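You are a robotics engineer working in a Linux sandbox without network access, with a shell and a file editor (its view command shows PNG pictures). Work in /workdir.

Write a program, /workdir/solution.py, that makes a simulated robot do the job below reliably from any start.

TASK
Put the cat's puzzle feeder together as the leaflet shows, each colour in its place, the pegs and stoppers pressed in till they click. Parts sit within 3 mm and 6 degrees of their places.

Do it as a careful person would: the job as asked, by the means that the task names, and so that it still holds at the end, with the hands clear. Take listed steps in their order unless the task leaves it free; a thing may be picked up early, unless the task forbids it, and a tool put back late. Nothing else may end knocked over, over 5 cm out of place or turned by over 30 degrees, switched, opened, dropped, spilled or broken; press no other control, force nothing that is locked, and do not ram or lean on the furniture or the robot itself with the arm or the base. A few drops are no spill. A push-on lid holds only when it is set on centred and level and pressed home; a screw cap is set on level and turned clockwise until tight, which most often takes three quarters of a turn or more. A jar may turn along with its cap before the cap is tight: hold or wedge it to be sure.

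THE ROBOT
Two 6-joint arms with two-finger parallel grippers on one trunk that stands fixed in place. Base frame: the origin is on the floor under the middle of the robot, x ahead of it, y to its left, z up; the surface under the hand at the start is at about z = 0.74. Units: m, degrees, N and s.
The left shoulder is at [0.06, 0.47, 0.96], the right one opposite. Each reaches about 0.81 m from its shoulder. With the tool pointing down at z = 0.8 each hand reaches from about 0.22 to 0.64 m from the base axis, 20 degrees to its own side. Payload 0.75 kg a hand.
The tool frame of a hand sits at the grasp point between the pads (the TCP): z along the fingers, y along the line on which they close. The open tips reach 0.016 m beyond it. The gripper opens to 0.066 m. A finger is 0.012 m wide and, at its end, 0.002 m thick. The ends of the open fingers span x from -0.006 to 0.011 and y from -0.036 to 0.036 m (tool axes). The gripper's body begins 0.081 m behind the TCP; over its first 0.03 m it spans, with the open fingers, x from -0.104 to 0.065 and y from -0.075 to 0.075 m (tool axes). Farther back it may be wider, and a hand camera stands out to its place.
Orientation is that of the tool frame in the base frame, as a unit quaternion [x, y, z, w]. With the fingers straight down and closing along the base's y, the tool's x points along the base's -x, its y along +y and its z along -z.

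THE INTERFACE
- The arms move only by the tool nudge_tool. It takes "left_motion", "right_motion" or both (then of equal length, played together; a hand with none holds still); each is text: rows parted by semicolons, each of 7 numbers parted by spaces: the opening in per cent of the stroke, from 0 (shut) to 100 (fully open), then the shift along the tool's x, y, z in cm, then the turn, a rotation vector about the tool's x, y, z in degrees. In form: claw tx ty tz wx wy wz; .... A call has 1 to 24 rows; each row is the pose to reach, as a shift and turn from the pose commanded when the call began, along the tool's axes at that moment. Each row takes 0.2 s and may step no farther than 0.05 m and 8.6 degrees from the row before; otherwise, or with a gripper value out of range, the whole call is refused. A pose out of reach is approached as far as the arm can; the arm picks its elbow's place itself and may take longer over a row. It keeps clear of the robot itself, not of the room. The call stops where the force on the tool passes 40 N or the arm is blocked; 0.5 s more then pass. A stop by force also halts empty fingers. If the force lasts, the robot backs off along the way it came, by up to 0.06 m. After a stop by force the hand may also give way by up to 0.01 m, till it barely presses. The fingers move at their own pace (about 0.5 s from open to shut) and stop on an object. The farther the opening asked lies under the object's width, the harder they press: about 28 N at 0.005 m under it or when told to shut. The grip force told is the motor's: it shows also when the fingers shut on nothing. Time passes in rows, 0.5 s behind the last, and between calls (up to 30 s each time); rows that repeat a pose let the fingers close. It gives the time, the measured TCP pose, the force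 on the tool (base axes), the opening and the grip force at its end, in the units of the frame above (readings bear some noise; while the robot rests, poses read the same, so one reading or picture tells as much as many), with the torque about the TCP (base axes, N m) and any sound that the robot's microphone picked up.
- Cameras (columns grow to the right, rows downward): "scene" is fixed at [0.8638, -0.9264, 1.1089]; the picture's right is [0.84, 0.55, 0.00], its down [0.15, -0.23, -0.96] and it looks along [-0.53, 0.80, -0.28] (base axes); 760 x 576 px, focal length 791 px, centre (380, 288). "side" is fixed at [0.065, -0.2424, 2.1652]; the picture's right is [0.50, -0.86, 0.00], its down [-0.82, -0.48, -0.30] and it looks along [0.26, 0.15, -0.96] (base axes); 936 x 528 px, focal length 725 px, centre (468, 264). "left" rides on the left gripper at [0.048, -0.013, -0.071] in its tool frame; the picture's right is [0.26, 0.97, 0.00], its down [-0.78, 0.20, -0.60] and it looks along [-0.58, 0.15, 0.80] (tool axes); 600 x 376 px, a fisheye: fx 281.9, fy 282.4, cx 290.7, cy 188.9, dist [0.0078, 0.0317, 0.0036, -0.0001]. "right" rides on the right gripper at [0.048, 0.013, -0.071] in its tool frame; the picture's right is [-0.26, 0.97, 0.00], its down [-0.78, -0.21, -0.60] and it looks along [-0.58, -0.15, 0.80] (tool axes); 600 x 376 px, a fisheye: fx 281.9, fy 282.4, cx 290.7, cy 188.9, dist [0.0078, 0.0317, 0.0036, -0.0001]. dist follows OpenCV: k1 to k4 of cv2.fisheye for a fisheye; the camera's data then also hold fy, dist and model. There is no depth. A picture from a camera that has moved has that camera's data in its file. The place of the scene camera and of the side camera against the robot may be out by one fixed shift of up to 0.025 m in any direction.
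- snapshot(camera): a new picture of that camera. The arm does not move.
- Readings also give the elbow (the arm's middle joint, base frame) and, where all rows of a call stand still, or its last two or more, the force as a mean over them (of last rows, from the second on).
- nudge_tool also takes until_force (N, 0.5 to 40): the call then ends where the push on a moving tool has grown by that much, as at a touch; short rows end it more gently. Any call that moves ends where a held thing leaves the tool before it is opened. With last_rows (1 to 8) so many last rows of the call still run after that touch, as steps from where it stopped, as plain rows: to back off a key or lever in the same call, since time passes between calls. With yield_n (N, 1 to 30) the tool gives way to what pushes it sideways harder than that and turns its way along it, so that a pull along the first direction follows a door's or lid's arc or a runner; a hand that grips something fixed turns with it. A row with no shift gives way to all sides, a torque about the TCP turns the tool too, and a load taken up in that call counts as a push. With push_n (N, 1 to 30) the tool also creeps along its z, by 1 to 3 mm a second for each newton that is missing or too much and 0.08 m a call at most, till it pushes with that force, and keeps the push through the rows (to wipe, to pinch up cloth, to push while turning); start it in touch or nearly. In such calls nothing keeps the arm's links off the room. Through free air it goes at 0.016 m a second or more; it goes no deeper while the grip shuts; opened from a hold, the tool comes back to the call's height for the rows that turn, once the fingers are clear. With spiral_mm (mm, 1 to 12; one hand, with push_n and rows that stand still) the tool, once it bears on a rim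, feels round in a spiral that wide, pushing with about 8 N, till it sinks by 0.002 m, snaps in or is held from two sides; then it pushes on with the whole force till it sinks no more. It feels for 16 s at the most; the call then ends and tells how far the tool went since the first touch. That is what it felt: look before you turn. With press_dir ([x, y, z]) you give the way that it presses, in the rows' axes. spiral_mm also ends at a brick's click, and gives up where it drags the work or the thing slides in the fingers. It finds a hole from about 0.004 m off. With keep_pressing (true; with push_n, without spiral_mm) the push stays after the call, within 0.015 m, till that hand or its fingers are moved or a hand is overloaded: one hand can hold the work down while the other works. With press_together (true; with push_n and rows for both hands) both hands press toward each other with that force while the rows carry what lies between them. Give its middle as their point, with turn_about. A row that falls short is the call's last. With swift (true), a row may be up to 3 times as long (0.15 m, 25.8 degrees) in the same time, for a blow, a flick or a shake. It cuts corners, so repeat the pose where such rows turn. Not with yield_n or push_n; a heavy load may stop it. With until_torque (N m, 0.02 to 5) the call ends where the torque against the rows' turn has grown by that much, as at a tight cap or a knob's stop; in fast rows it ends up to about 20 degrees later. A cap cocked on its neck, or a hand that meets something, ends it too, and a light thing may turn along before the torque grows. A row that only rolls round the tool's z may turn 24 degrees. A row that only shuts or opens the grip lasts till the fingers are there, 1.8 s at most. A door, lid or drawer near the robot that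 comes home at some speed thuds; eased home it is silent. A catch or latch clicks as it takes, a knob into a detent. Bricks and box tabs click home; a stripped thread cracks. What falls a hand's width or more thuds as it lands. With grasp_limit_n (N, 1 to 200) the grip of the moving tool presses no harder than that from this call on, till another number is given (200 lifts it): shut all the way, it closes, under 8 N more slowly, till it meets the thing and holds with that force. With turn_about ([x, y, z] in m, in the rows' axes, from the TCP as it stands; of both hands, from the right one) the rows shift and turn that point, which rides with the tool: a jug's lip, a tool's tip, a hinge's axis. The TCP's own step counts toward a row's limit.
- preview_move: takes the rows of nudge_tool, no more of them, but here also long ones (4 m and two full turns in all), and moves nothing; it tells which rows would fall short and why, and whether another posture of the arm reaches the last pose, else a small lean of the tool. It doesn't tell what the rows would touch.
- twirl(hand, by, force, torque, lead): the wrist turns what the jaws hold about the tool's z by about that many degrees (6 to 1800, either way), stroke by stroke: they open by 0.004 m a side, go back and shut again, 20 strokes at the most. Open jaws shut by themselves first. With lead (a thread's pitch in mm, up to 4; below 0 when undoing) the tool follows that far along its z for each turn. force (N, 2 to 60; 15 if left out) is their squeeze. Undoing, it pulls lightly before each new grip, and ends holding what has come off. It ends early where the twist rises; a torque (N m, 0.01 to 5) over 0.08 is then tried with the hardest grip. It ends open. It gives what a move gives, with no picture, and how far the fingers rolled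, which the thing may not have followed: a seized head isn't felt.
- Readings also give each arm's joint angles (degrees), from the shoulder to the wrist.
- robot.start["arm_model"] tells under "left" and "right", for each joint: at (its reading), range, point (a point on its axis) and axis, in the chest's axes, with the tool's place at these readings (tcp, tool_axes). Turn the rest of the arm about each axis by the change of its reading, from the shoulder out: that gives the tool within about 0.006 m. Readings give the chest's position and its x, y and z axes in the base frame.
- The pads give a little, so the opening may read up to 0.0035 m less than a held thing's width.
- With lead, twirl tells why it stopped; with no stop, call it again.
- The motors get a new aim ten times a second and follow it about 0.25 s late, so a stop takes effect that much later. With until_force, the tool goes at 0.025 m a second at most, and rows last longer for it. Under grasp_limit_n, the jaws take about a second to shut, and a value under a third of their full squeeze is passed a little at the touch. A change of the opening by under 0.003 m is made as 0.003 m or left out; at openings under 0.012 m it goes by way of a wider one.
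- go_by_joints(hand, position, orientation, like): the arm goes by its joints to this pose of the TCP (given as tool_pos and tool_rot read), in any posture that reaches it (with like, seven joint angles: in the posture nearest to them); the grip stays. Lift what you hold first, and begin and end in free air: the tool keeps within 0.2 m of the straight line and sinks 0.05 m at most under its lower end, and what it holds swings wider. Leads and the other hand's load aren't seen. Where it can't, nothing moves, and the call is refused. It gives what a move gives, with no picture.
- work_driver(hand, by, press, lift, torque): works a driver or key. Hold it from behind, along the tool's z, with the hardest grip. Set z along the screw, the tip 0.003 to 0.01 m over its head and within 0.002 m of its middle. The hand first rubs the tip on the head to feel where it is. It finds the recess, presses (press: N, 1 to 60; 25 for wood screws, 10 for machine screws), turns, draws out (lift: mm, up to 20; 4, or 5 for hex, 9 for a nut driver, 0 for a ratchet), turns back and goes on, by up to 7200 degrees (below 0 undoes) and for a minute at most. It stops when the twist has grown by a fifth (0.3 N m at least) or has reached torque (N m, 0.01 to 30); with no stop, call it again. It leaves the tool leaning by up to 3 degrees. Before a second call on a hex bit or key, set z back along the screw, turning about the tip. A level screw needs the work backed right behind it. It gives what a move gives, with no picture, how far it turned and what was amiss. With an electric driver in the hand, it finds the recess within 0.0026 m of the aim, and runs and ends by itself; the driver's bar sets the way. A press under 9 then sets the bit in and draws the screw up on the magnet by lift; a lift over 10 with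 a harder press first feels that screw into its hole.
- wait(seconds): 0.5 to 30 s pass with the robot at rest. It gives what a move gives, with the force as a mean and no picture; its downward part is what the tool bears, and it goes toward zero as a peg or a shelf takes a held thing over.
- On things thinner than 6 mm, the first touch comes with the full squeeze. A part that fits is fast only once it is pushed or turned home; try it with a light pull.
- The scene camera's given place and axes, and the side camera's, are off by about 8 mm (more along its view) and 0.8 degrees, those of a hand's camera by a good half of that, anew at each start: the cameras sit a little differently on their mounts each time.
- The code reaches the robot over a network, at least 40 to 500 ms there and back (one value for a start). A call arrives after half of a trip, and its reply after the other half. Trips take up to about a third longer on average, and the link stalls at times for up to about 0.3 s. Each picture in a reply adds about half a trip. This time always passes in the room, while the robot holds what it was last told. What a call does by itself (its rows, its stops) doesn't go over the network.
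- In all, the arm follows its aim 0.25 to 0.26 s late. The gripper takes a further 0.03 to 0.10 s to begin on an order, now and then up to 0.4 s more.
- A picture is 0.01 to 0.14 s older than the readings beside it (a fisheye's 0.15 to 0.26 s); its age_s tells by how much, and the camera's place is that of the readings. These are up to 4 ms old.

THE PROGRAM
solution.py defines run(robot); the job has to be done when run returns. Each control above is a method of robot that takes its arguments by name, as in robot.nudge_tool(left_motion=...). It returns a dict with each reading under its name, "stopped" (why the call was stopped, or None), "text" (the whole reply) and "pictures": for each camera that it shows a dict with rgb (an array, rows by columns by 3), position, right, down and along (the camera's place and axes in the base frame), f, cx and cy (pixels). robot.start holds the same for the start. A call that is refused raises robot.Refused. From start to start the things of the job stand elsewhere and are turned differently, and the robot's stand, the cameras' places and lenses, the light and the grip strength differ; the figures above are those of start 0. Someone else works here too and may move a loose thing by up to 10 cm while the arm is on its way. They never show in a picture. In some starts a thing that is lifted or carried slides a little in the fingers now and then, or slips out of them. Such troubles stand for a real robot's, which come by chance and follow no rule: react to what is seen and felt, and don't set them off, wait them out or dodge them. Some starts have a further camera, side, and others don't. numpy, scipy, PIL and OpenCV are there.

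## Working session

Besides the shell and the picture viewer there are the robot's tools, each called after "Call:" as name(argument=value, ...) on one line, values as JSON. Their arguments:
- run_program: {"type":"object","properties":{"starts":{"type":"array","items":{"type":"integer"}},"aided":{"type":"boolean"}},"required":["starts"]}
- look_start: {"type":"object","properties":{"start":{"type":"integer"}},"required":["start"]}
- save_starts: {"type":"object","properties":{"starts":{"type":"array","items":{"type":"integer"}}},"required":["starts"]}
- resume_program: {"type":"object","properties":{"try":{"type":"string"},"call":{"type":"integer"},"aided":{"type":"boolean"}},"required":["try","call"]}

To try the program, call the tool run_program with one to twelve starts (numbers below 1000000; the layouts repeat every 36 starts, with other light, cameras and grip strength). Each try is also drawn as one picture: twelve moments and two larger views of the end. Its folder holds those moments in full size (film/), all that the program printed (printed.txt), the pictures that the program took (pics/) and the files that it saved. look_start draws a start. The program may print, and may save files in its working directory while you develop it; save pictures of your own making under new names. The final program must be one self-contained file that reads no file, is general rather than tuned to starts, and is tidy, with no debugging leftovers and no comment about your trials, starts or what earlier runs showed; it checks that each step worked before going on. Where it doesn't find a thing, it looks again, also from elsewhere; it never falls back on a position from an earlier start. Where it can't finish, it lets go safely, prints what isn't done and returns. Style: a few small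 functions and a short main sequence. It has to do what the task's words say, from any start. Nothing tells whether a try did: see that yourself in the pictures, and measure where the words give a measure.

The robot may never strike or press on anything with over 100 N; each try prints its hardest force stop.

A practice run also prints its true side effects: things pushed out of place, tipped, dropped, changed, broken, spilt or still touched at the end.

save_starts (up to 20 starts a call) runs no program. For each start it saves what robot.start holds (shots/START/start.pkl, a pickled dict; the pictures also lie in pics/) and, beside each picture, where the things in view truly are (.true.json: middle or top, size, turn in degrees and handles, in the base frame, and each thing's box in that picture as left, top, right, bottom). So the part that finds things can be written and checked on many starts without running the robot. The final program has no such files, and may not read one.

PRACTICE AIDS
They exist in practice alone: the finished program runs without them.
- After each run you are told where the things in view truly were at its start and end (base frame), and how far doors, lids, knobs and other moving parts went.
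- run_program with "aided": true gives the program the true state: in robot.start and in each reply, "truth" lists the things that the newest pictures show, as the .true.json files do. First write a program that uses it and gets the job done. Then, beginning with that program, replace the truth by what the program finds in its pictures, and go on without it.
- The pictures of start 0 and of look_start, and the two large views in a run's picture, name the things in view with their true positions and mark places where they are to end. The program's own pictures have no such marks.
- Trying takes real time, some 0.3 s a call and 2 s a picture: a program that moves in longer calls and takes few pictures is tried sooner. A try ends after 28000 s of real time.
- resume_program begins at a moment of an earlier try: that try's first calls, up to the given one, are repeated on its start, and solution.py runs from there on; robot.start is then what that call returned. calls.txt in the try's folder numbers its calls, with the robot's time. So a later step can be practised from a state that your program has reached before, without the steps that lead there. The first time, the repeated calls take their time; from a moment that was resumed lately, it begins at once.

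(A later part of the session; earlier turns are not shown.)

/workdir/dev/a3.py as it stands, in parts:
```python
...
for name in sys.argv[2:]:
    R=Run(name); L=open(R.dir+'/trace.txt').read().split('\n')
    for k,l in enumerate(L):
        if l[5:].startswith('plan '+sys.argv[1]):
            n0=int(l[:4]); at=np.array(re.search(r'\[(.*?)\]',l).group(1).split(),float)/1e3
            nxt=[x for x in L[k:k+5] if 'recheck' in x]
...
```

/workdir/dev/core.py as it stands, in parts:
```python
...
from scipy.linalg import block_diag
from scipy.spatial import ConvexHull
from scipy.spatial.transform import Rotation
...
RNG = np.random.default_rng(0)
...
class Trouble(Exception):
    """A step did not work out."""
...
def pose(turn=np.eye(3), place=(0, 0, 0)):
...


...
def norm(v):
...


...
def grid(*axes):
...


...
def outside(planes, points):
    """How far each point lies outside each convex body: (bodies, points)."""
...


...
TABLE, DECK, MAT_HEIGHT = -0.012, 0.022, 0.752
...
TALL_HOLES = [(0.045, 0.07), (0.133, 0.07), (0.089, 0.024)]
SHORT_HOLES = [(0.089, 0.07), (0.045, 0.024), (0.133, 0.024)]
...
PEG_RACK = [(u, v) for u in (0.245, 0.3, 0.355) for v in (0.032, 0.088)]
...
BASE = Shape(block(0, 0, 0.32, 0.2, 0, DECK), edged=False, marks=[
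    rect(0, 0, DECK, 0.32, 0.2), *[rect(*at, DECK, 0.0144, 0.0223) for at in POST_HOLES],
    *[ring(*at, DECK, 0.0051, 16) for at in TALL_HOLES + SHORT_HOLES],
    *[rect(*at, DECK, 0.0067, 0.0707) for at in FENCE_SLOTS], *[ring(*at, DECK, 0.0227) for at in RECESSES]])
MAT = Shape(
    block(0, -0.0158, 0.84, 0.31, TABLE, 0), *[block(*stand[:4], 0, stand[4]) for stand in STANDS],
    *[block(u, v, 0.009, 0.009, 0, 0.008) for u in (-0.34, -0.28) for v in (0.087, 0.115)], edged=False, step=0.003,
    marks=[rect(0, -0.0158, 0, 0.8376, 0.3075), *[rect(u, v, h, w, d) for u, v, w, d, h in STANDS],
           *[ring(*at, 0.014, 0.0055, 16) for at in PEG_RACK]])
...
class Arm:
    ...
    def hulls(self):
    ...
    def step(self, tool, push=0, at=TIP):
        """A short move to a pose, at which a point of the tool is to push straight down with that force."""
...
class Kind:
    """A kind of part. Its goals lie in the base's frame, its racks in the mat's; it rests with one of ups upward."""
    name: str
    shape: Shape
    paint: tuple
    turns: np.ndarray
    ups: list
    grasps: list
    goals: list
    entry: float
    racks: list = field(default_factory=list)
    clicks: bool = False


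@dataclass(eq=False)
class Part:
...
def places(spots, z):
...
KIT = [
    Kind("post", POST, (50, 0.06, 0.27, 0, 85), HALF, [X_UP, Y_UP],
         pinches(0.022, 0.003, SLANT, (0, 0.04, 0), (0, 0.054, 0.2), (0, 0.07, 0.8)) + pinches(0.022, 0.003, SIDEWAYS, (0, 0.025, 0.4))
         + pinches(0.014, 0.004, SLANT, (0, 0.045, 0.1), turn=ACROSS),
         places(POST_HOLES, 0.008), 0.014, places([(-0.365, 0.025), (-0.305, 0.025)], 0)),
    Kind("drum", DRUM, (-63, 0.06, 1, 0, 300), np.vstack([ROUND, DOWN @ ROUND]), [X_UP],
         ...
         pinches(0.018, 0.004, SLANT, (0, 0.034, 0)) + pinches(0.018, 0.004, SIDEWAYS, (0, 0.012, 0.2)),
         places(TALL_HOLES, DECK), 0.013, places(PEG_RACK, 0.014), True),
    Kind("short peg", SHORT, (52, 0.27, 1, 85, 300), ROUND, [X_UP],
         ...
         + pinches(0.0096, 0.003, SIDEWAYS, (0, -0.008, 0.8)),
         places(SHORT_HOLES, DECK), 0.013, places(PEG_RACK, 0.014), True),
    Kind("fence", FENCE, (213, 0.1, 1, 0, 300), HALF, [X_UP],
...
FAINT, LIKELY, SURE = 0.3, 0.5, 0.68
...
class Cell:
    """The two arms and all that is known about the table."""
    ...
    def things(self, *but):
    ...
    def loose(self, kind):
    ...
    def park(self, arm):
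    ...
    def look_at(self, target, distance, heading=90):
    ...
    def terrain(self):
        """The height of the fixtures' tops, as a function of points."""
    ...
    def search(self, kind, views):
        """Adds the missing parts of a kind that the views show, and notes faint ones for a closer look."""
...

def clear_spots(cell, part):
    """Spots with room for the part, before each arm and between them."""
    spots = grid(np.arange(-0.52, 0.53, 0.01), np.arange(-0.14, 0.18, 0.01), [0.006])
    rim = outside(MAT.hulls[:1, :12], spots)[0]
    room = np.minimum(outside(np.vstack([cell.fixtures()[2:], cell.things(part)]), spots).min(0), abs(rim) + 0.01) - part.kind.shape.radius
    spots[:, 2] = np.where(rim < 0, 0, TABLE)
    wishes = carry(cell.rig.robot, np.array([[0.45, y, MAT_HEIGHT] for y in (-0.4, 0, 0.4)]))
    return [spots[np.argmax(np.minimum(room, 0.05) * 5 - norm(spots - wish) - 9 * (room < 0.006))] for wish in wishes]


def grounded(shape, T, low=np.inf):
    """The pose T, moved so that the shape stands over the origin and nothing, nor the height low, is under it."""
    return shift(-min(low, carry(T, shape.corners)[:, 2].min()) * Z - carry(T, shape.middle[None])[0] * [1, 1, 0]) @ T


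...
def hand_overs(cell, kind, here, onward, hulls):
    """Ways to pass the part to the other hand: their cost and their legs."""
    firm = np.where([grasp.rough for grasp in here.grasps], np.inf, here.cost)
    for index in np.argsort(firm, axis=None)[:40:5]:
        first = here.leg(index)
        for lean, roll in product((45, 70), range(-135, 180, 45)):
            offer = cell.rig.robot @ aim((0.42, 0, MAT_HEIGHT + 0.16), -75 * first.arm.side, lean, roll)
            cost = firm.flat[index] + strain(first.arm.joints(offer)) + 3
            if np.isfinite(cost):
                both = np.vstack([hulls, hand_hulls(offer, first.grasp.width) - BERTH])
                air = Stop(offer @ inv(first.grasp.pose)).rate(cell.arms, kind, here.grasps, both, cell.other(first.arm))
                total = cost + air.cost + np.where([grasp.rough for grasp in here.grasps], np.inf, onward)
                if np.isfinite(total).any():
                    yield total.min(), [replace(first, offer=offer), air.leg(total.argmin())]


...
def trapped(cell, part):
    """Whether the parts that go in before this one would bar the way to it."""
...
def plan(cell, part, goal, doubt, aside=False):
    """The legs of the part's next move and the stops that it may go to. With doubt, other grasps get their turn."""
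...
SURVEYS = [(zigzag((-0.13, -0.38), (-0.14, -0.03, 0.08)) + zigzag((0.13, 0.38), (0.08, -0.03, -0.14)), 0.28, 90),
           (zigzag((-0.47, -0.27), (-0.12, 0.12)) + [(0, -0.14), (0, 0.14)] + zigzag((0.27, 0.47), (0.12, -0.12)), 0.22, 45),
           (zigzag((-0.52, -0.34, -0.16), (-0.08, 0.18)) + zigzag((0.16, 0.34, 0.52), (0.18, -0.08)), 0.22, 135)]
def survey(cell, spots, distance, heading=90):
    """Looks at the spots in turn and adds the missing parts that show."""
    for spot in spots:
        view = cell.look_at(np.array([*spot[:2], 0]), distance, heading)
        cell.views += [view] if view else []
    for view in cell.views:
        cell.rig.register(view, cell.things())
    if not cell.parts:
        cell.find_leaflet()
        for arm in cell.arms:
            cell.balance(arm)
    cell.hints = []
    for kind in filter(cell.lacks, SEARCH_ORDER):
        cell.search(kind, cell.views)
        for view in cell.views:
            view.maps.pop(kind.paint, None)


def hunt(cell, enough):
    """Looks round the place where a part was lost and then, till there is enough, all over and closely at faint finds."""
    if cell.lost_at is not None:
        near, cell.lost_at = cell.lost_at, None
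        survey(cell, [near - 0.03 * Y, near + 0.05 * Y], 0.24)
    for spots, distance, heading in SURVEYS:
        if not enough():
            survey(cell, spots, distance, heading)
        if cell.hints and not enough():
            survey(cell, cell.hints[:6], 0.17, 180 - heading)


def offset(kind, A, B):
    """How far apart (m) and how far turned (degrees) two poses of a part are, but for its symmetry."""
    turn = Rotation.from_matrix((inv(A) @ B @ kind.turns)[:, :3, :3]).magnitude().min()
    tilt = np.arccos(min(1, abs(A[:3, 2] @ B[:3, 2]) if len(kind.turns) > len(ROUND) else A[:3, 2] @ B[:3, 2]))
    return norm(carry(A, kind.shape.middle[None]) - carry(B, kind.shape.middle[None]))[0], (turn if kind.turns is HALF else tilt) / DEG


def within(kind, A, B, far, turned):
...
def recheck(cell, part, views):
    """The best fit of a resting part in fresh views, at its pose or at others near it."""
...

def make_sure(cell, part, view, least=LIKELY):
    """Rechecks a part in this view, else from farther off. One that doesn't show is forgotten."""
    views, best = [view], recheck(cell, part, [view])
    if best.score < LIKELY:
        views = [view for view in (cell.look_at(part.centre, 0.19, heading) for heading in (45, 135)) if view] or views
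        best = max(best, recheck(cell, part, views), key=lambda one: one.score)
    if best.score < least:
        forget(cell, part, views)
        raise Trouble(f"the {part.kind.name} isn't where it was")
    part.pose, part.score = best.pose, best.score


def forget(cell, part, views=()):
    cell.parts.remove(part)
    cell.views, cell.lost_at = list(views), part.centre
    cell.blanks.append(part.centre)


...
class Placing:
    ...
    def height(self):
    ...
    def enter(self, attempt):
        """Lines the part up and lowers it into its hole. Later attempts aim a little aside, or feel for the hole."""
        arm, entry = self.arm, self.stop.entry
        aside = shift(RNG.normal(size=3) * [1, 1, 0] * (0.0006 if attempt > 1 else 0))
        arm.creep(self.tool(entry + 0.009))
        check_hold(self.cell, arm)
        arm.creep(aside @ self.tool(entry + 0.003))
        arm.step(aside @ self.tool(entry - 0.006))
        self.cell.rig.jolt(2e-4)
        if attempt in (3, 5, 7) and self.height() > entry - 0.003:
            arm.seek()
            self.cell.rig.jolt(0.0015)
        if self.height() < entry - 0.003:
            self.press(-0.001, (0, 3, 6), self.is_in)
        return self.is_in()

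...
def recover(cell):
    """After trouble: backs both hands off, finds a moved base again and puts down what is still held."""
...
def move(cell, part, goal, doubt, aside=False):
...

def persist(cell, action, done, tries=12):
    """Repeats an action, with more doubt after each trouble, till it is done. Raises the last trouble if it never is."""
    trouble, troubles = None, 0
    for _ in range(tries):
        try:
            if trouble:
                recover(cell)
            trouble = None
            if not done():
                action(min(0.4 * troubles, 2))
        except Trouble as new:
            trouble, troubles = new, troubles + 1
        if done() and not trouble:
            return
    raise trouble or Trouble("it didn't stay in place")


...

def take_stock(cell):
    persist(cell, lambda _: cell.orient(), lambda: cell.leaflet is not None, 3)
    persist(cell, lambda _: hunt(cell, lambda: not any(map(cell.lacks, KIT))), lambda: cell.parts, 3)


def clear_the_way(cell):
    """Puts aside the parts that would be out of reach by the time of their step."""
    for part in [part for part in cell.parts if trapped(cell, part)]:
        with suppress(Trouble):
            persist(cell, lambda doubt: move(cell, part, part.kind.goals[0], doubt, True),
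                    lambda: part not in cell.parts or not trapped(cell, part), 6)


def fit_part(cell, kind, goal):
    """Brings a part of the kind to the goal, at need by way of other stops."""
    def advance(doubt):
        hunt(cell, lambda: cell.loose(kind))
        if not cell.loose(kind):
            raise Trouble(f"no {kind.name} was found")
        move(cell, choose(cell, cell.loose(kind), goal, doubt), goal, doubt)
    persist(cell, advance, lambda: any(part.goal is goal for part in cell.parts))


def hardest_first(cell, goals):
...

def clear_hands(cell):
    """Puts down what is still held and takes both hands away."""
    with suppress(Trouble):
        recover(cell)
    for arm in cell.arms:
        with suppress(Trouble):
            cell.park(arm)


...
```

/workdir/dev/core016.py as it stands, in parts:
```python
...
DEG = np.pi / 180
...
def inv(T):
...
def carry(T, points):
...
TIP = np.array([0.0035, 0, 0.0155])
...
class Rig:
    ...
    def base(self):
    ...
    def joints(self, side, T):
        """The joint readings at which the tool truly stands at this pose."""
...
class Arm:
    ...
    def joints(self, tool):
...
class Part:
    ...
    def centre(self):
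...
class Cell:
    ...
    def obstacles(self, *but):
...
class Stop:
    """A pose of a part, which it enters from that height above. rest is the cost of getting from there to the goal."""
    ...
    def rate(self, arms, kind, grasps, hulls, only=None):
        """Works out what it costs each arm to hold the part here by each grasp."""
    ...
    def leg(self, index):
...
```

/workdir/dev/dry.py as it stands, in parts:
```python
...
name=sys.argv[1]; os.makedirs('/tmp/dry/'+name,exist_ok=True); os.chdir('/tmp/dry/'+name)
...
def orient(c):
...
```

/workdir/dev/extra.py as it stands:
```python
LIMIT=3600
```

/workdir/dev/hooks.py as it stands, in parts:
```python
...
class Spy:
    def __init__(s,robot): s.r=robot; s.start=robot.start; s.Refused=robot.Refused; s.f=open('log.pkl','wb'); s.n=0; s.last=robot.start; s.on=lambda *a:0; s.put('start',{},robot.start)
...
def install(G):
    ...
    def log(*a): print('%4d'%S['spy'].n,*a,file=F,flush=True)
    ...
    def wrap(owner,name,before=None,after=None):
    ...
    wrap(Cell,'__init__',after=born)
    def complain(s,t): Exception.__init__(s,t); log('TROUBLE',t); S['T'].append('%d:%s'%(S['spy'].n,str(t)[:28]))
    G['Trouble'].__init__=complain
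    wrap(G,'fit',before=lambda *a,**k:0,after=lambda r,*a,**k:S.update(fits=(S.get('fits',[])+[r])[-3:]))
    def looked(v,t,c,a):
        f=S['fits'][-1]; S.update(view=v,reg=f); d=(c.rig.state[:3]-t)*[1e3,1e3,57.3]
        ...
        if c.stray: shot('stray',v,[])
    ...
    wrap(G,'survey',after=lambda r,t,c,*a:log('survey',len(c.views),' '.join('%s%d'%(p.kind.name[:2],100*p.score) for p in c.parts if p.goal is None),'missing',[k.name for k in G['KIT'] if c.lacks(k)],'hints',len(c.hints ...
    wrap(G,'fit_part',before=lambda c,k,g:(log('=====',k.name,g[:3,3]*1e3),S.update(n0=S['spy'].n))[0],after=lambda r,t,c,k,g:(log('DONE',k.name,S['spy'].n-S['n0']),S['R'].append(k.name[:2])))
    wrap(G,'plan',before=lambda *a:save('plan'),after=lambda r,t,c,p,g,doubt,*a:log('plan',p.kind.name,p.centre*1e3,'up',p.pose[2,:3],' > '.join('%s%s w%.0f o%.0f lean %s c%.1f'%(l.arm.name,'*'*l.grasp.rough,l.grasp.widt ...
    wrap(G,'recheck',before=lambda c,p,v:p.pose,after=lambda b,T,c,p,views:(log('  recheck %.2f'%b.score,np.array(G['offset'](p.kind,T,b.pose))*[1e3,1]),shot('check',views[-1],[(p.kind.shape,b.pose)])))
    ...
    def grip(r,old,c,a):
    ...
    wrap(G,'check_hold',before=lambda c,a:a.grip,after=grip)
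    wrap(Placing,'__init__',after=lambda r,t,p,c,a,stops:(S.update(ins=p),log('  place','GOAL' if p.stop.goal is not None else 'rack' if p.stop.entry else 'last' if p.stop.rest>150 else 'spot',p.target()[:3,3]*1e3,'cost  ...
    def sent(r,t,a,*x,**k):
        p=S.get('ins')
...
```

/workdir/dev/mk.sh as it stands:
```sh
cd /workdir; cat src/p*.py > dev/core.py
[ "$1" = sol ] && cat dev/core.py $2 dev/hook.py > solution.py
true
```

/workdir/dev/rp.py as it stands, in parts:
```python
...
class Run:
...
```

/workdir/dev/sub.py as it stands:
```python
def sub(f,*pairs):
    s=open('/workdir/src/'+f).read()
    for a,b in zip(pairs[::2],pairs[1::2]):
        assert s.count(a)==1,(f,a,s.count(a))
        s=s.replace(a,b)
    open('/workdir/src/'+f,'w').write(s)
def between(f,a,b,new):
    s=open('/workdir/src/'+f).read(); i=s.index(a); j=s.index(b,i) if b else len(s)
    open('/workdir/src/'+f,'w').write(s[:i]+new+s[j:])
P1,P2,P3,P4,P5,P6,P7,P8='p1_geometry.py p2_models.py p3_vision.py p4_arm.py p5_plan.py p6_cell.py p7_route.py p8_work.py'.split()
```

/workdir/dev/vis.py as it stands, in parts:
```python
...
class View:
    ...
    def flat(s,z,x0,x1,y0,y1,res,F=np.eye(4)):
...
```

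View /workdir/pics/a.png

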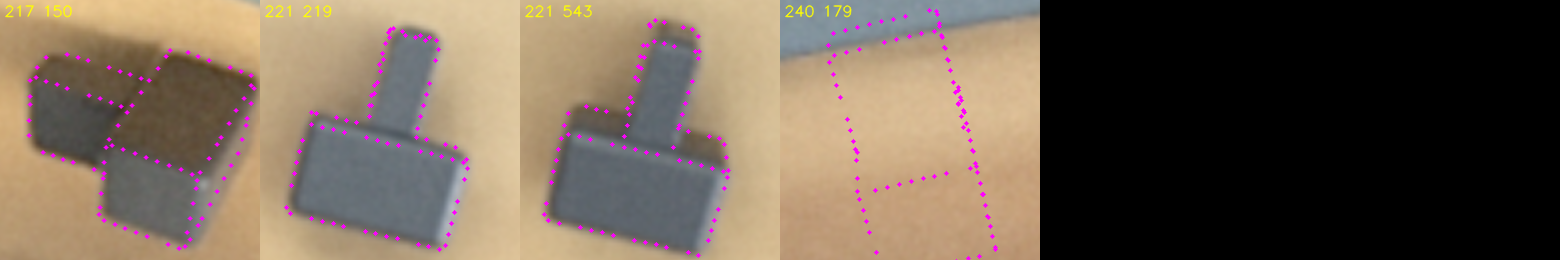

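```bash
cd /workdir/dev; cat > e.py <<'E'
from sub import *
sub(P8,'''        cell.views += [view] if view else []
''','''        cell.views = cell.views[-40:] + ([view] if view else [])
''')
between(P8,'def hunt(','def offset','''def hunt(cell, enough):
    """Looks round the place where a part was lost and then, till there is enough, all over and closely at faint finds."""
    if cell.lost_at is not None:
        near, cell.lost_at = cell.lost_at, None
        survey(cell, [near - 0.03 * Y, near + 0.05 * Y], 0.24)
    for spots, distance, heading in SURVEYS:
        if not enough():
            survey(cell, spots, distance, heading)
        if cell.hints and not enough():
            survey(cell, cell.hints[:6], 0.17, 180 - heading)
    for part in [part for part in cell.parts if part.score < SURE]:
        make_sure(cell, part)


''')
between(P8,'def make_sure(','def forget','''def make_sure(cell, part, view=None, least=LIKELY):
    """Rechecks a part in this view or, failing that, from two sides. One that doesn't show is forgotten."""
    views, finds = [], [recheck(cell, part, [view])] if view else []
    if not finds or finds[0].score < LIKELY:
        views = [view for view in (cell.look_at(part.centre, 0.17, heading) for heading in (45, 135)) if view]
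        finds += [recheck(cell, part, views)] if views else [part]
    best = max(finds, key=lambda one: one.score)
    if best.score < least:
        forget(cell, part, views)
        raise Trouble(f"the {part.kind.name} isn't where it was")
    part.pose, part.score = best.pose, SURE


''')
sub(P8,'''        if self.height() < entry - 0.003:
''','''        if self.height() < entry - arm.held.kind.lead:
''','def persist(cell, action, done, tries=12):','def persist(cell, action, done, tries=20):')
between(P8,'def take_stock(','def fit_part','''def take_stock(cell):
    """Finds the parts, and puts aside those that would be out of reach by the time of their step."""
    def complete():
        return not any(map(cell.lacks, KIT))

    def stuck():
        return [part for part in cell.parts if trapped(cell, part)]

    def advance(doubt):
        hunt(cell, complete)
        for part in RNG.permutation(stuck())[:1]:
            move(cell, part, part.kind.goals[0], doubt, True)

    persist(cell, lambda _: cell.orient(), lambda: cell.leaflet is not None, 3)
    with suppress(Trouble):
        persist(cell, advance, lambda: complete() and min(part.score for part in cell.parts) >= SURE and not stuck(), 8)


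''')
between(P8,'def clear_hands(',None,'''def assemble(cell):
    for kind in KIT:
        for goal in hardest_first(cell, kind.goals):
            fit_part(cell, kind, goal)


def inspect(cell):
    """Looks once more at the fences and the covers, which only rest in their places. One that has left it counts as loose."""
    for word in ("fence", "cover"):
        parts = [part for part in cell.parts if part.kind.name.endswith(word)]
        view = cell.look_at(np.mean([part.centre for part in parts], 0), 0.19)
        for part in parts if view and not cell.stray else []:
            goal, part.goal = part.goal, None
            with suppress(Trouble):
                make_sure(cell, part, view, FAINT)
                part.goal = goal if within(part.kind, part.pose, cell.rig.base @ goal, 0.004, 12) else None


def clear_hands(cell):
    """Puts down what is still held and takes both hands away."""
    with suppress(Trouble):
        recover(cell)
    for arm in cell.arms:
        with suppress(Trouble):
            cell.park(arm)


def run(robot):
    cell = Cell(robot)
    try:
        take_stock(cell)
        assemble(cell)
        inspect(cell)
        assemble(cell)
    except Trouble as trouble:
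        fitted = [part.kind for part in cell.parts if part.goal is not None]
        print(f"Stopped: {trouble}. Not done:", ", ".join(kind.name for kind in KIT if fitted.count(kind) < len(kind.goals)))
    clear_hands(cell)
''')
sub(P5,'''    clicks: bool = False
''','''    clicks: bool = False
    lead: float = 0.003
''','places(TALL_HOLES, DECK), 0.013, places(PEG_RACK, 0.014), True)','places(TALL_HOLES, DECK), 0.013, places(PEG_RACK, 0.014), True, 0.001)',
'places(SHORT_HOLES, DECK), 0.013, places(PEG_RACK, 0.014), True)','places(SHORT_HOLES, DECK), 0.013, places(PEG_RACK, 0.014), True, 0.001)',
'''it rests with one of ups upward."""''','''it rests with one of ups upward.
    It goes into its hole by entry, and has found that hole once it is in by lead."""''')
E
python e.py && sh mk.sh; cat dry.py
```

```text
"Dry run of the executor with a perfect robot and no vision: python dry.py 006_start37"
import sys,os,pickle,glob,time,numpy as np
import core; from core import *
import hooks
from spy import load
name=sys.argv[1]; os.makedirs('/tmp/dry/'+name,exist_ok=True); os.chdir('/tmp/dry/'+name)
old=pickle.load(open(f'/tmp/cell_{name}.pkl','rb')); L=load(f'/workdir/runs/{name}/log.pkl')
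class Mock:
    class Refused(Exception): pass
    def __init__(s):
        s.start=L[0][2]; s.r={k:v for k,v in s.start.items() if k!='pictures'}; s.cmd={}; s.want=0.0; s.time=0; s.snap=False
    def out(s,text=''): return dict(s.r,text=text,stopped=None,pictures=s.start['pictures'])
    def put(s,h,T):
        side=1 if h=='left' else -1; s.cmd[h]=T; o=solve_arm(side,T); arm=[a for a in CELL[0].arms if a.name==h][0]
        lo,hi=(o+(o-arm.order_for(o,w*np.ones(6))) for w in (1,-1)); q=np.clip(arm.q,np.minimum(lo,hi),np.maximum(lo,hi))
        T=links(side,q)[1]; s.r[h+'_tool_pos']=T[:3,3]; s.r[h+'_tool_rot']=Rotation.from_matrix(T[:3,:3]).as_quat()
    def go_by_joints(s,hand,position,orientation,like):
        s.put(hand,pose(Rotation.from_quat(orientation).as_matrix(),position)); t,s.snap=s.snap,False; return s.out('heard: snap' if t else '')
    def wait(s,seconds): return s.out()
    def snapshot(s,camera): return s.out()
    def nudge_tool(s,left_motion=None,right_motion=None,**k):
        h='left' if left_motion else 'right'; R=np.array([r.split() for r in (left_motion or right_motion).split(';')],float)
        P=twist(np.vstack([np.zeros(6),R[:,1:]/np.repeat([100,1/DEG],3)])); d=untwist(inv(P[:-1])@P[1:])
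        if len(R)>24 or norm(d[:,:3]).max()>.05 or norm(d[:,3:]).max()>8.6*DEG: raise s.Refused('step')
        s.put(h,s.cmd[h]@P[-1]); s.r[h+'_grip_width']=R[-1,0]*STROKE/100 if R[-1,0]>0 else s.want
        return s.out()
def convert(rig,d):
    rig.robot=d['robot']; s=d['state']; rig.state[:3]=s[18:]
    for side,sl in ((1,slice(0,9)),(-1,slice(9,18))):
        st,jo,_,_=Rig.errors(side,rig.state); st[:3]=s[sl][6:]; jo[:]=s[sl][:6]
CELL=[]; M=Mock()
def orient(c):
    CELL.append(c); convert(c.rig,old.rig.__dict__); c.leaflet=old.leaflet; c.oriented=True
    for a,b in zip(c.arms,old.arms): a.mount=b.mount; a.anchor()
    c.parts=[Part(KIT[i],T,score=s) for i,T,s in pickle.load(open(f'/tmp/parts_{name}.pkl','rb'))]
Cell.orient=orient
F=Fit(np.zeros(21),np.eye(21),np.array([100.,100]),np.array([100.,100]))
core.fit=lambda *a,**k:F
Rig.register=lambda s,v,b:bool(core.fit())
core.fit_pose=lambda shape,T,*a,**k:(T,core.fit() and Fit(np.zeros(6),0,F.hits,F.counts))
core.hunt=lambda *a:None
core.recheck=lambda c,p,v:Part(p.kind,p.pose,score=.9)
oc=core.close_on
def close_on(part,leg,tool): M.want=leg.grasp.width-.001; return oc(part,leg,tool)
core.close_on=close_on
op=Arm.press
def press(a,tool,at,forces,done): M.snap=len(forces)>3 and not done(); op(a,tool,at,forces,done)
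Arm.press=press
of=core.fit_part
core.fit_part=lambda c,k,g:of(c,k,g) if c.loose(k) else None
hooks.install(core.__dict__)(M)
```

```bash
cd /workdir/dev; cat > a4.py <<'E'
"a4.py RUN:n ... : replans from a saved state"
from rp import *
def lean(T): return '%.0f'%(np.degrees(np.arccos(-T[2,2]))*(1 if T[2,0]<0 else -1))
for a in sys.argv[1:]:
    name,n=a.split(':'); n=int(n); R=Run(name); c=R.cell(n); L=open(R.dir+'/trace.txt').read().split('\n')
    l=[l for l in L if l[5:10]=='plan ' and int(l[:4])<=n][-1]; at=np.array(re.search(r'\[(.*?)\]',l).group(1).split(),float)/1e3
    G=[l for l in L if '=====' in l and int(l[:4])<=n]; p=min(c.parts,key=lambda p:norm(p.centre-at))
    g=min(p.kind.goals,key=lambda g:norm(g[:3,3]*1e3-np.array(re.search(r'\[(.*?)\]',G[-1]).group(1).split(),float))) if G else p.kind.goals[0]
    print(a,re.sub(' +',' ',l[5:150])); t=time.time()
    try:
        legs,stops=plan(c,p,g,0,'True' in l)
        print('   ->',' > '.join('%s%s w%.0f o%.0f lean %s c%.1f'%(l.arm.name,'*'*l.grasp.rough,l.grasp.width*1e3,l.opening*1e3,lean(l.tool),l.grasp.cost) for l in legs),'%.1fs'%(time.time()-t))
        k=[x is legs[-1].grasp for x in stops[0].grasps].index(True); i=c.arms.index(legs[-1].arm); s=min(stops,key=lambda s:s.cost[i,k]+s.rest)
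        print('      then',(s.pose[:3,3]*1e3).round(),'goal' if s.goal is not None else '','cost %.1f rest %.1f'%(s.cost[i,k],s.rest))
    except Trouble as e: print('   ->',e)
E
export OMP_NUM_THREADS=1; python a4.py 016_start221:184 016_start221:216 016_start217:174 016_start217:146 016_start217:154 016_start217:613 016_start244:445 016_start240:87 016_start240:192 016_start240:246;  timeout 200 python dry.py 006_start37; grep TROUB /tmp/dry/006_start37/trace.txt | head
```

```text
016_start221:184 plan stopper [-190.2 67.9 7.5] up [ 1. -0. 0.1] left w21 o29 lean 5 c0.0 > right w21 o37 lean -40 c0.0 doubt 0.0 (False,)
   -> left w26 o30 lean 10 c0.8 > right w21 o37 lean -40 c0.0 0.6s
      then [174.  -4.  93.] goal cost 1.1 rest 0.0
016_start221:216 plan stopper [-490.3 -29.3 -5.2] up [ 1. -0. -0.] left w21 o37 lean -15 c0.0 > right w21 o37 lean -35 c0.0 doubt 0.4 (False,)
   -> left w26 o42 lean 30 c0.8 > right w21 o37 lean -48 c0.0 0.6s
      then [173.  -4.  93.] goal cost 1.4 rest 0.0
016_start217:174 plan stopper [-479.6 5.8 -1.3] up [-0. 1. 0.] left w14 o30 lean -15 c0.0 > right w14 o30 lean -35 c0.0 doubt 0.8 (False,)
   -> left w13 o29 lean -15 c0.5 > right w21 o37 lean 42 c0.0 0.9s
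      then [ 130. -105.   93.] goal cost 1.2 rest 0.0
016_start217:146 plan stopper [-79.3 169.7 -3.1] up [0.1 0.9 0.5] left w14 o30 lean 39 c0.0 > right w13 o29 lean -15 c0.5 doubt 0.0 (False,)
   -> left w14 o30 lean 39 c0.0 > right w13 o29 lean -30 c0.5 0.4s
      then [481. -10.  -1.]  cost 1.1 rest 4.7
016_start217:154 plan stopper [-74.2 164.9 -1.3] up [-0. 1. 0.] left* w16 o32 lean 36 c3.4 doubt 0.8 (False,)
   -> left* w16 o32 lean 36 c3.4 0.5s
      then [-481.    1.   -1.]  cost 3.8 rest 12.9
016_start217:613 plan fence [244.2 -84.7 19.5] up [-0. 0. 1.] right w6 o22 lean -50 c0.0 > left w6 o22 lean 45 c1.2 doubt 0.0 (False,)
   -> right w6 o22 lean -5 c0.0 0.7s
      then [244. -85.   0.]  cost 0.3 rest 100.0
016_start244:445 plan tall peg [ 269.5 -141.2 9.8] up [ 1. -0. 0.] right w18 o26 lean 34 c0.0 doubt 0.0 (False,)
   -> right w18 o26 lean 34 c0.0 0.6s
      then [  98. -151.   22.] goal cost 1.4 rest 0.0
016_start240:87 plan stopper [-104.1 126.9 6.8] up [1. 0. 0.] left* w23 o31 lean -23 c2.9 doubt 0.4 (True,)
   -> left w26 o42 lean 40 c0.8 0.7s
      then [-481.   41.   -5.]  cost 2.1 rest 4.7
016_start240:192 plan stopper [ 46.5 185. -1.7] up [-0.1 1. -0. ] right* w16 o32 lean 32 c3.4 doubt 0.8 (False,)
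   -> right* w16 o32 lean 32 c3.4 0.6s
      then [481. -60.  -1.]  cost 3.8 rest 4.7
016_start240:246 plan stopper [480.4 -56. -1.3] up [-0. 1. -0.] right w14 o30 lean 40 c0.0 doubt 0.8 (False,)
   -> right w18 o34 lean 38 c0.0 0.8s
      then [45. 23. 22.] goal cost 1.0 rest 0.0
Stopped: it didn't stay in place. Not done: well, red cover, yellow cover, blue cover
po po dr st st ta ta ta sh sh sh fe fe fe we we | calls 972 troubles 2 real 68 cpu 69
   4 TROUBLE it didn't stay in place
 970 TROUBLE it didn't stay in place
```

```bash
cd /workdir/dev; grep -n "=====\|plan\|place" /tmp/dry/006_start37/trace.txt | sed -E 's/ +/ /g' | cut -c1-170 | awk '/fence/{f=1} f' | head -36; cat > a5.py <<'E'
from rp import *
import core016
R=Run('016_start217'); c=R.cell(613); kind=KIT[5]; p=min(c.loose(kind),key=lambda p:p.centre[0]); hulls=c.obstacles(p)
print(c.rig.state[:3]*[1e3,1e3,57.3])
def desc(g): 
    T=g.pose; return 'w%.0f y%.0f l%.0f'%(g.width*1e3,carry(T,TIP[None])[0,1]*1e3,np.degrees(np.arctan2(T[1,2],-T[2,2]))*(1))
for g in kind.goals:
    s=Stop(c.rig.base@g,kind.entry,0,g).rate(c.arms,kind,kind.grasps,hulls)
    print(g[:2,3],carry(inv(c.rig.robot),s.pose[None,:3,3]).round(2))
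    for i in np.argsort(s.cost,axis=None)[:6]:
        l=s.leg(i); print('    %.1f'%s.cost.flat[i],l.arm.name,desc(l.grasp),l.opening,(l.arm.joints(l.tool)/DEG).round())
E
export OMP_NUM_THREADS=1; python a5.py
```

```text
235: 400 ===== fence [ 56. -52. 8.]
236: 400 plan fence [244. -85. 20.] up [-0. -0. 1.] right w6 o22 lean 40 c0.0 > left w6 o22 lean -25 c1.2 doubt 0.0 (False,)
245: 423 place GOAL [-40.8 36. 8. ] cost 10.5 rest 0.0 lean -30 q [ 55. 46. 75. -33. 42. -114.]
256: 440 ===== fence [ 94. -52. 8.]
257: 440 plan fence [335.4 -85. 20.6] up [-0. -0. 1.] right w6 o22 lean -35 c0.6 > left w6 o22 lean 38 c1.2 doubt 0.0 (False,)
266: 464 place GOAL [-78.4 42. 8. ] cost 1.8 rest 0.0 lean 25 q [ 50. 43. 78. -25. 42. 56.]
277: 480 ===== fence [132. -52. 8.]
278: 480 plan fence [290. -84.8 19.9] up [-0. 0. 1.] right w6 o22 lean -35 c0.6 > left w6 o22 lean 38 c1.2 doubt 0.0 (False,)
287: 503 place GOAL [-115.9 48. 8. ] cost 1.8 rest 0.0 lean 25 q [ 47. 39. 86. -26. 37. 54.]
298: 519 ===== well [ -3. -54. 8.]
299: 519 plan well [-256.8 33.9 15.9] up [0. 0. 1.] left w44 o60 lean -19 c0.0 doubt 0.0 (False,)
303: 528 place GOAL [17.7 28.7 8. ] cost 1.7 rest 0.0 lean -20 q [ 48. 62. 41. 8. 59. 155.]
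314: 544 ===== well [-64. -54. 8.]
315: 544 plan well [-398. -67. 16.1] up [ 0. -0. 1.] left w44 o60 lean 39 c0.0 doubt 0.0 (False,)
319: 553 place GOAL [78. 19. 8.] cost 4.4 rest 0.0 lean 40 q [ 47. 66. 41. 32. 46. -55.]
330: 570 ===== well [-125. -54. 8.]
331: 570 plan well [-292.4 -143. 16.5] up [-0. -0. 1.] left w44 o60 lean -10 c0.0 doubt 0.0 (False,)
335: 579 place spot [-490. 0. -12.] cost 0.0 rest 100.0 lean -10 q [-0. 35. 98. -1. 58. -1.]
342: 590 plan well [-490. 0. 3.] up [-0. 0. 1.] left w44 o60 lean -10 c0.0 doubt 0.0 (False,)
346: 599 place spot [-490. 0. -12.] cost 0.0 rest 100.0 lean -10 q [-0. 35. 98. -1. 58. -1.]
353: 610 plan well [-490. 0. 3.] up [0. 0. 1.] left w44 o60 lean -10 c0.0 doubt 0.0 (False,)
357: 619 place spot [-490. 0. -12.] cost 0.0 rest 100.0 lean -10 q [-0. 35. 98. -1. 58. -1.]
364: 630 plan well [-490. 0. 3.] up [ 0. -0. 1.] left w44 o60 lean -10 c0.0 doubt 0.0 (False,)
368: 639 place spot [-490. 0. -12.] cost 0.0 rest 100.0 lean -10 q [-0. 35. 98. -1. 58. -1.]
375: 650 plan well [-490. 0. 3.] up [ 0. -0. 1.] left w44 o60 lean -10 c0.0 doubt 0.0 (False,)
379: 659 place spot [-490. 0. -12.] cost 0.0 rest 100.0 lean -10 q [-0. 35. 98. -1. 58. -1.]
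386: 670 plan well [-490. 0. 3.] up [ 0. -0. 1.] left w44 o60 lean -10 c0.0 doubt 0.0 (False,)
390: 679 place spot [-490. 0. -12.] cost 0.0 rest 100.0 lean -10 q [-0. 35. 98. -1. 58. -1.]
397: 690 plan well [-490. 0. 3.] up [ 0. -0. 1.] left w44 o60 lean -10 c0.0 doubt 0.0 (False,)
401: 699 place spot [-490. 0. -12.] cost 0.0 rest 100.0 lean -10 q [-0. 35. 98. -1. 58. -1.]
408: 710 plan well [-490. 0. 3.] up [ 0. -0. 1.] left w44 o60 lean -10 c0.0 doubt 0.0 (False,)
412: 719 place spot [-490. 0. -12.] cost 0.0 rest 100.0 lean -10 q [-0. 35. 98. -1. 58. -1.]
419: 730 plan well [-490. 0. 3.] up [ 0. -0. 1.] left w44 o60 lean -10 c0.0 doubt 0.0 (False,)
423: 739 place spot [-490. 0. -12.] cost 0.0 rest 100.0 lean -10 q [-0. 35. 98. -1. 58. -1.]
430: 750 plan well [-490. 0. 3.] up [ 0. -0. 1.] left w44 o60 lean -10 c0.0 doubt 0.0 (False,)
434: 759 place spot [-490. 0. -12.] cost 0.0 rest 100.0 lean -10 q [-0. 35. 98. -1. 58. -1.]
[  6.8 -24.9 171.1]
[ 0.1 -0.1] [[0.5 0.  0.8]]
    0.7 left w6 y-1 l-20 0.022 [  51.   55.   56.  -17.   56. -132.]
    0.7 left w6 y-1 l-15 0.022 [  50.   58.   49.  -12.   63. -136.]
    1.0 left w6 y1 l20 0.022 [ 50.  56.  53. -16.  57.  47.]
    1.0 left w6 y-1 l-10 0.022 [  49.   62.   39.   -8.   72. -140.]
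    1.0 left w6 y1 l15 0.022 [ 49.  59.  45. -12.  65.  43.]
    1.6 left w6 y19 l-10 0.022 [  50.   57.   49.   -8.   67. -138.]
[ 0.1 -0.1] [[0.5 0.1 0.8]]
    0.5 left w6 y-1 l-15 0.022 [  47.   52.   61.  -12.   57. -138.]
    0.6 left w6 y-1 l-10 0.022 [  46.   55.   53.   -7.   64. -142.]
    0.6 left w6 y-1 l-20 0.022 [  48.   49.   67.  -17.   50. -133.]
    0.8 left w6 y1 l10 0.022 [45. 56. 50. -7. 66. 37.]
    0.8 left w6 y1 l15 0.022 [ 46.  53.  58. -12.  58.  41.]
    0.8 left w6 y-0 l-5 0.022 [  44.   59.   45.   -4.   73. -145.]
[ 0.1 -0.1] [[0.5 0.1 0.8]]
    0.5 left w6 y-1 l-15 0.022 [  43.   47.   70.  -12.   52. -141.]
    0.5 left w6 y-1 l-10 0.022 [  42.   50.   64.   -7.   59. -145.]
    0.5 left w6 y-0 l-5 0.022 [  41.   53.   56.   -4.   67. -147.]
    0.6 left w6 y-1 l-20 0.022 [  44.   45.   75.  -17.   45. -135.]
    0.6 left w6 y0 l5 0.022 [41. 55. 53. -4. 69. 32.]
    0.6 left w6 y1 l10 0.022 [42. 51. 60. -7. 61. 35.]
```

```bash
cd /workdir/dev; cat > e.py <<'E'
from sub import *
between(P7,'def clear_spots(','def grounded','''def clear_spots(cell, part):
    """Spots with room for the part: before each arm, between them, and on the base away from its holes."""
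    spots, base = grid(np.arange(-0.52, 0.53, 0.01), np.arange(-0.14, 0.18, 0.01), [0]), cell.rig.base
    spots[:, 2] = cell.terrain()(spots)
    on_base, rims = spots[:, 2] == DECK, np.vstack([carry(base, BASE.points), MAT.points])
    room = np.minimum(KDTree(rims[:, :2]).query(spots[:, :2])[0] + 0.008 * (spots[:, 2] <= 0),
                      outside(np.vstack([MAT.hulls[1:], cell.things(part)])[:, :12], spots).min(0))
    worth = np.minimum(room - part.kind.shape.radius, 0.05) * 5 - 9 * (room < 0.9 * part.kind.shape.radius + 0.004)
    wishes = carry(cell.rig.robot, np.array([[0.45, y, MAT_HEIGHT] for y in (-0.4, 0, 0.4, 0)]))
    return [spots[np.argmax(worth - norm(spots - wish) - 20 * (on_base != (i == 3)))] for i, wish in enumerate(wishes)]


''')
sub(P1,'from scipy.spatial import ConvexHull','from scipy.spatial import ConvexHull, KDTree')
sub(P7,'''    for index in np.argsort(firm, axis=None)[:40:5]:
''','''    count = np.isfinite(firm).sum()
    for index in np.argsort(firm, axis=None)[:count:1 + count // 40]:
''')
E
python e.py; sh mk.sh; export OMP_NUM_THREADS=1; python a4.py 016_start221:184 016_start217:174  016_start217:613; cat > a5.py <<'E'
from rp import *
for name,n in (('016_start217',613),('016_start221',184),('016_start216',600),('016_start244',445),('016_start240',85)):
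    R=Run(name); c=R.cell(n)
    for k in (2,5,6):
        p=Part(KIT[k],np.eye(4)); S=np.array(clear_spots(c,p)); print(name,KIT[k].name,(S*1e3).round().tolist(),(carry(inv(c.rig.base),S[3:])*1e3).round())
E
python a5.py
```

```text
016_start221:184 plan stopper [-190.2 67.9 7.5] up [ 1. -0. 0.1] left w21 o29 lean 5 c0.0 > right w21 o37 lean -40 c0.0 doubt 0.0 (False,)
   -> left w21 o29 lean 5 c0.0 1.3s
      then [-70. -61.  29.]  cost 0.6 rest 5.5
016_start217:174 plan stopper [-479.6 5.8 -1.3] up [-0. 1. 0.] left w14 o30 lean -15 c0.0 > right w14 o30 lean -35 c0.0 doubt 0.8 (False,)
   -> left w13 o29 lean 15 c0.5 > right w14 o30 lean -35 c0.0 3.2s
      then [ 130. -105.   93.] goal cost 0.8 rest 0.0
016_start217:613 plan fence [244.2 -84.7 19.5] up [-0. 0. 1.] right w6 o22 lean -50 c0.0 > left w6 o22 lean 45 c1.2 doubt 0.0 (False,)
   -> right w6 o22 lean 55 c0.6 > left w6 o22 lean -25 c0.6 2.7s
      then [-40.  35.   8.] goal cost 1.9 rest 0.0
016_start217 stopper [[480.0, -10.0, -12.0], [100.0, 100.0, 0.0], [-480.0, 20.0, -12.0], [60.0, -50.0, 22.0]] [[-56.  17.  22.]]
016_start217 fence [[500.0, -10.0, -12.0], [100.0, 100.0, 0.0], [-500.0, 70.0, -12.0], [60.0, -50.0, 22.0]] [[-56.  17.  22.]]
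016_start217 well [[490.0, -10.0, -12.0], [100.0, 100.0, 0.0], [-490.0, 40.0, -12.0], [60.0, -50.0, 22.0]] [[-56.  17.  22.]]
016_start221 stopper [[460.0, 60.0, -12.0], [-100.0, 90.0, 0.0], [-480.0, -80.0, -12.0], [-70.0, -60.0, 22.0]] [[109.   5.  22.]]
016_start221 fence [[460.0, 60.0, -12.0], [-100.0, 90.0, 0.0], [-510.0, 80.0, -12.0], [-70.0, -60.0, 22.0]] [[109.   5.  22.]]
016_start221 well [[460.0, 60.0, -12.0], [-100.0, 90.0, 0.0], [-490.0, 70.0, -12.0], [110.0, 40.0, 22.0]] [[-97.  -7.  22.]]
016_start216 stopper [[480.0, 30.0, -12.0], [-220.0, -110.0, 0.0], [-480.0, -20.0, -12.0], [-90.0, 10.0, 22.0]] [[-90.  10.  22.]]
016_start216 fence [[500.0, -20.0, -12.0], [-220.0, -110.0, 0.0], [-500.0, -20.0, -12.0], [-90.0, 10.0, 22.0]] [[-90.  10.  22.]]
016_start216 well [[490.0, 10.0, -12.0], [-220.0, -110.0, 0.0], [-490.0, -20.0, -12.0], [-90.0, 10.0, 22.0]] [[-90.  10.  22.]]
016_start244 stopper [[480.0, 10.0, -12.0], [-130.0, -50.0, 0.0], [-500.0, -40.0, -12.0], [50.0, 10.0, 22.0]] [[-23.   8.  22.]]
016_start244 fence [[500.0, 40.0, -12.0], [-150.0, -70.0, 0.0], [-510.0, -70.0, -12.0], [50.0, 10.0, 22.0]] [[-23.   8.  22.]]
016_start244 well [[490.0, 30.0, -12.0], [-140.0, -60.0, 0.0], [-510.0, -40.0, -12.0], [50.0, 10.0, 22.0]] [[-23.   8.  22.]]
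016_start240 stopper [[480.0, -60.0, -12.0], [-50.0, -130.0, 0.0], [-480.0, 90.0, -12.0], [-30.0, 10.0, 22.0]] [[-30.  10.  22.]]
016_start240 fence [[500.0, -90.0, -12.0], [-500.0, 120.0, -12.0], [-510.0, 120.0, -12.0], [-30.0, 10.0, 22.0]] [[-30.  10.  22.]]
016_start240 well [[490.0, -80.0, -12.0], [-50.0, -130.0, 0.0], [-490.0, 100.0, -12.0], [-30.0, 10.0, 22.0]] [[-30.  10.  22.]]
```

```bash
cd /workdir/dev; python - <<'E'
from sub import *
sub(P7,'[[0.45, y, MAT_HEIGHT] for y in (-0.4, 0, 0.4, 0)]','[[x, y, MAT_HEIGHT] for x, y in ((0.45, -0.4), (0.4, 0), (0.45, 0.4), (0.38, 0))]')
s=open('dry.py').read().replace("core.hunt=lambda *a:None","core.hunt=lambda c,e:[setattr(p,'score',SURE) for p in c.parts]\nCell.lacks=lambda c,k:0\ncore.inspect=lambda c:0"); open('dry.py','w').write(s)
E
sh mk.sh; export OMP_NUM_THREADS=1 OPENBLAS_NUM_THREADS=1; ls /tmp/cell_*.pkl | sed 's/.*cell_//;s/.pkl//' | tr '\n' ' '; echo; time (ls /tmp/cell_*.pkl | sed 's/.*cell_//;s/.pkl//' | xargs -P2 -I{} sh -c 'echo {} $(timeout 280 python dry.py {} | tail -2) $(grep -c " > " /tmp/dry/{}/trace.txt) $(grep TROUB /tmp/dry/{}/trace.txt | head -2)')
```

```text
006_start36 006_start37 006_start39 006_start41 006_start51 006_start52 006_start56 006_start58 006_start60 006_start64 006_start66 006_start71 007_start100 007_start72 007_start73 007_start75 007_start80 007_start96 
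006_start36 po po dr st st ta ta ta sh sh sh fe fe fe we we we re ye bl po po dr st st ta ta ta sh sh sh fe fe fe we we we re ye bl | calls 542 troubles 0 real 23 cpu 23 0
006_start37 po po dr st st ta ta ta sh sh sh fe fe fe we we we re ye bl po po dr st st ta ta ta sh sh sh fe fe fe we we we re ye bl | calls 736 troubles 0 real 45 cpu 45 4
006_start39 po po dr st st ta ta ta sh sh sh fe fe fe we we we re ye bl po po dr st st ta ta ta sh sh sh fe fe fe we we we re ye bl | calls 646 troubles 0 real 31 cpu 31 1
006_start41 po po dr st st ta ta ta sh sh sh fe fe fe we we we re ye bl po po dr st st ta ta ta sh sh sh fe fe fe we we we re ye bl | calls 748 troubles 0 real 56 cpu 57 1
006_start51 po po dr st st ta ta ta sh sh sh fe fe fe we we we re ye bl po po dr st st ta ta ta sh sh sh fe fe fe we we we re ye bl | calls 867 troubles 0 real 66 cpu 65 6
006_start52 po po dr st st ta ta ta sh sh sh fe fe fe we we we re ye bl po po dr st st ta ta ta sh sh sh fe fe fe we we we re ye bl | calls 611 troubles 0 real 25 cpu 26 0
006_start56 po po dr st st ta ta ta sh sh sh fe fe fe we we we re ye bl po po dr st st ta ta ta sh sh sh fe fe fe we we we re ye bl | calls 704 troubles 0 real 62 cpu 61 3
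006_start58 po po dr st st ta ta ta sh sh sh fe fe fe we we we re ye bl po po dr st st ta ta ta sh sh sh fe fe fe we we we re ye bl | calls 668 troubles 0 real 62 cpu 62 3
006_start60 po po dr st st ta ta ta sh sh sh fe fe fe we we we re ye bl po po dr st st ta ta ta sh sh sh fe fe fe we we we re ye bl | calls 631 troubles 0 real 34 cpu 35 0
006_start64 po po dr st st ta ta ta sh sh sh fe fe fe we we we re ye bl po po dr st st ta ta ta sh sh sh fe fe fe we we we re ye bl | calls 726 troubles 0 real 53 cpu 53 3
006_start66 po po dr st st ta ta ta sh sh sh fe fe fe we we we re ye bl po po dr st st ta ta ta sh sh sh fe fe fe we we we re ye bl | calls 610 troubles 0 real 33 cpu 33 1
006_start71 po po dr st st ta ta ta sh sh sh fe fe fe we we we re ye bl po po dr st st ta ta ta sh sh sh fe fe fe we we we re ye bl | calls 586 troubles 0 real 34 cpu 34 1
007_start100 po po dr st st ta ta ta sh sh sh fe fe fe we we we re ye bl po po dr st st ta ta ta sh sh sh fe fe fe we we we re ye bl | calls 741 troubles 0 real 46 cpu 47 1
007_start72 po po dr st st ta ta ta sh sh sh fe fe fe we we we re ye bl po po dr st st ta ta ta sh sh sh fe fe fe we we we re ye bl | calls 597 troubles 0 real 27 cpu 27 0
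007_start75 po po dr st st ta ta ta sh sh sh fe fe fe we we we re ye bl po po dr st st ta ta ta sh sh sh fe fe fe we we we re ye bl | calls 675 troubles 0 real 32 cpu 32 0
007_start73 po po dr st st ta ta ta sh sh sh fe fe fe we we we re ye bl po po dr st st ta ta ta sh sh sh fe fe fe we we we re ye bl | calls 639 troubles 0 real 49 cpu 49 4
007_start96 po po dr st st ta ta ta sh sh sh fe fe fe we we we re ye bl po po dr st st ta ta ta sh sh sh fe fe fe we we we re ye bl | calls 679 troubles 0 real 34 cpu 34 0
007_start80 po po dr st st ta ta ta sh sh sh fe fe fe we we we re ye bl po po dr st st ta ta ta sh sh sh fe fe fe we we we re ye bl | calls 670 troubles 0 real 56 cpu 56 3
real	6m37.501s
user	12m22.811s
sys	0m26.999s
```

```bash
cd /workdir/dev; python - <<'E'
s=open('hooks.py').read()
s=s.replace("""wrap(G,'fit_part',before=lambda c,k,g:(log('=====',k.name,g[:3,3]*1e3),S.update(n0=S['spy'].n))[0],after=lambda r,t,c,k,g:(log('DONE',k.name,S['spy'].n-S['n0']),S['R'].append(k.name[:2])))""",
"""wrap(G,'fit_part',before=lambda c,k,g:not any(p.goal is g for p in c.parts) and (log('=====',k.name,g[:3,3]*1e3),S.update(n0=S['spy'].n)),after=lambda r,t,c,k,g:t and (log('DONE',k.name,S['spy'].n-S['n0']),S['R'].append(k.name[:2])))
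    wrap(G,'inspect',before=lambda c:log('INSPECT'),after=lambda r,t,c:S['R'].append('ok' if sum(p.goal is not None for p in c.parts)==20 else 'REDO'))""")
s=s.replace("def complain(s,t): Exception.__init__(s,t); log('TROUBLE',t);","def complain(s,t):\n        Exception.__init__(s,t)\n        if 'no way there' in t: return log('   (refused)')\n        log('TROUBLE',t);")
open('hooks.py','w').write(s)
E
echo "LIMIT=4200" > extra.py; sh mk.sh sol dev/extra.py; rm -f /tmp/stop; (setsid sh -c 'for i in $(seq 120); do free -m | sed -n 2p; sleep 30; done > /tmp/mem.txt' >/dev/null 2>&1 &)
```

```text
(no output)
```

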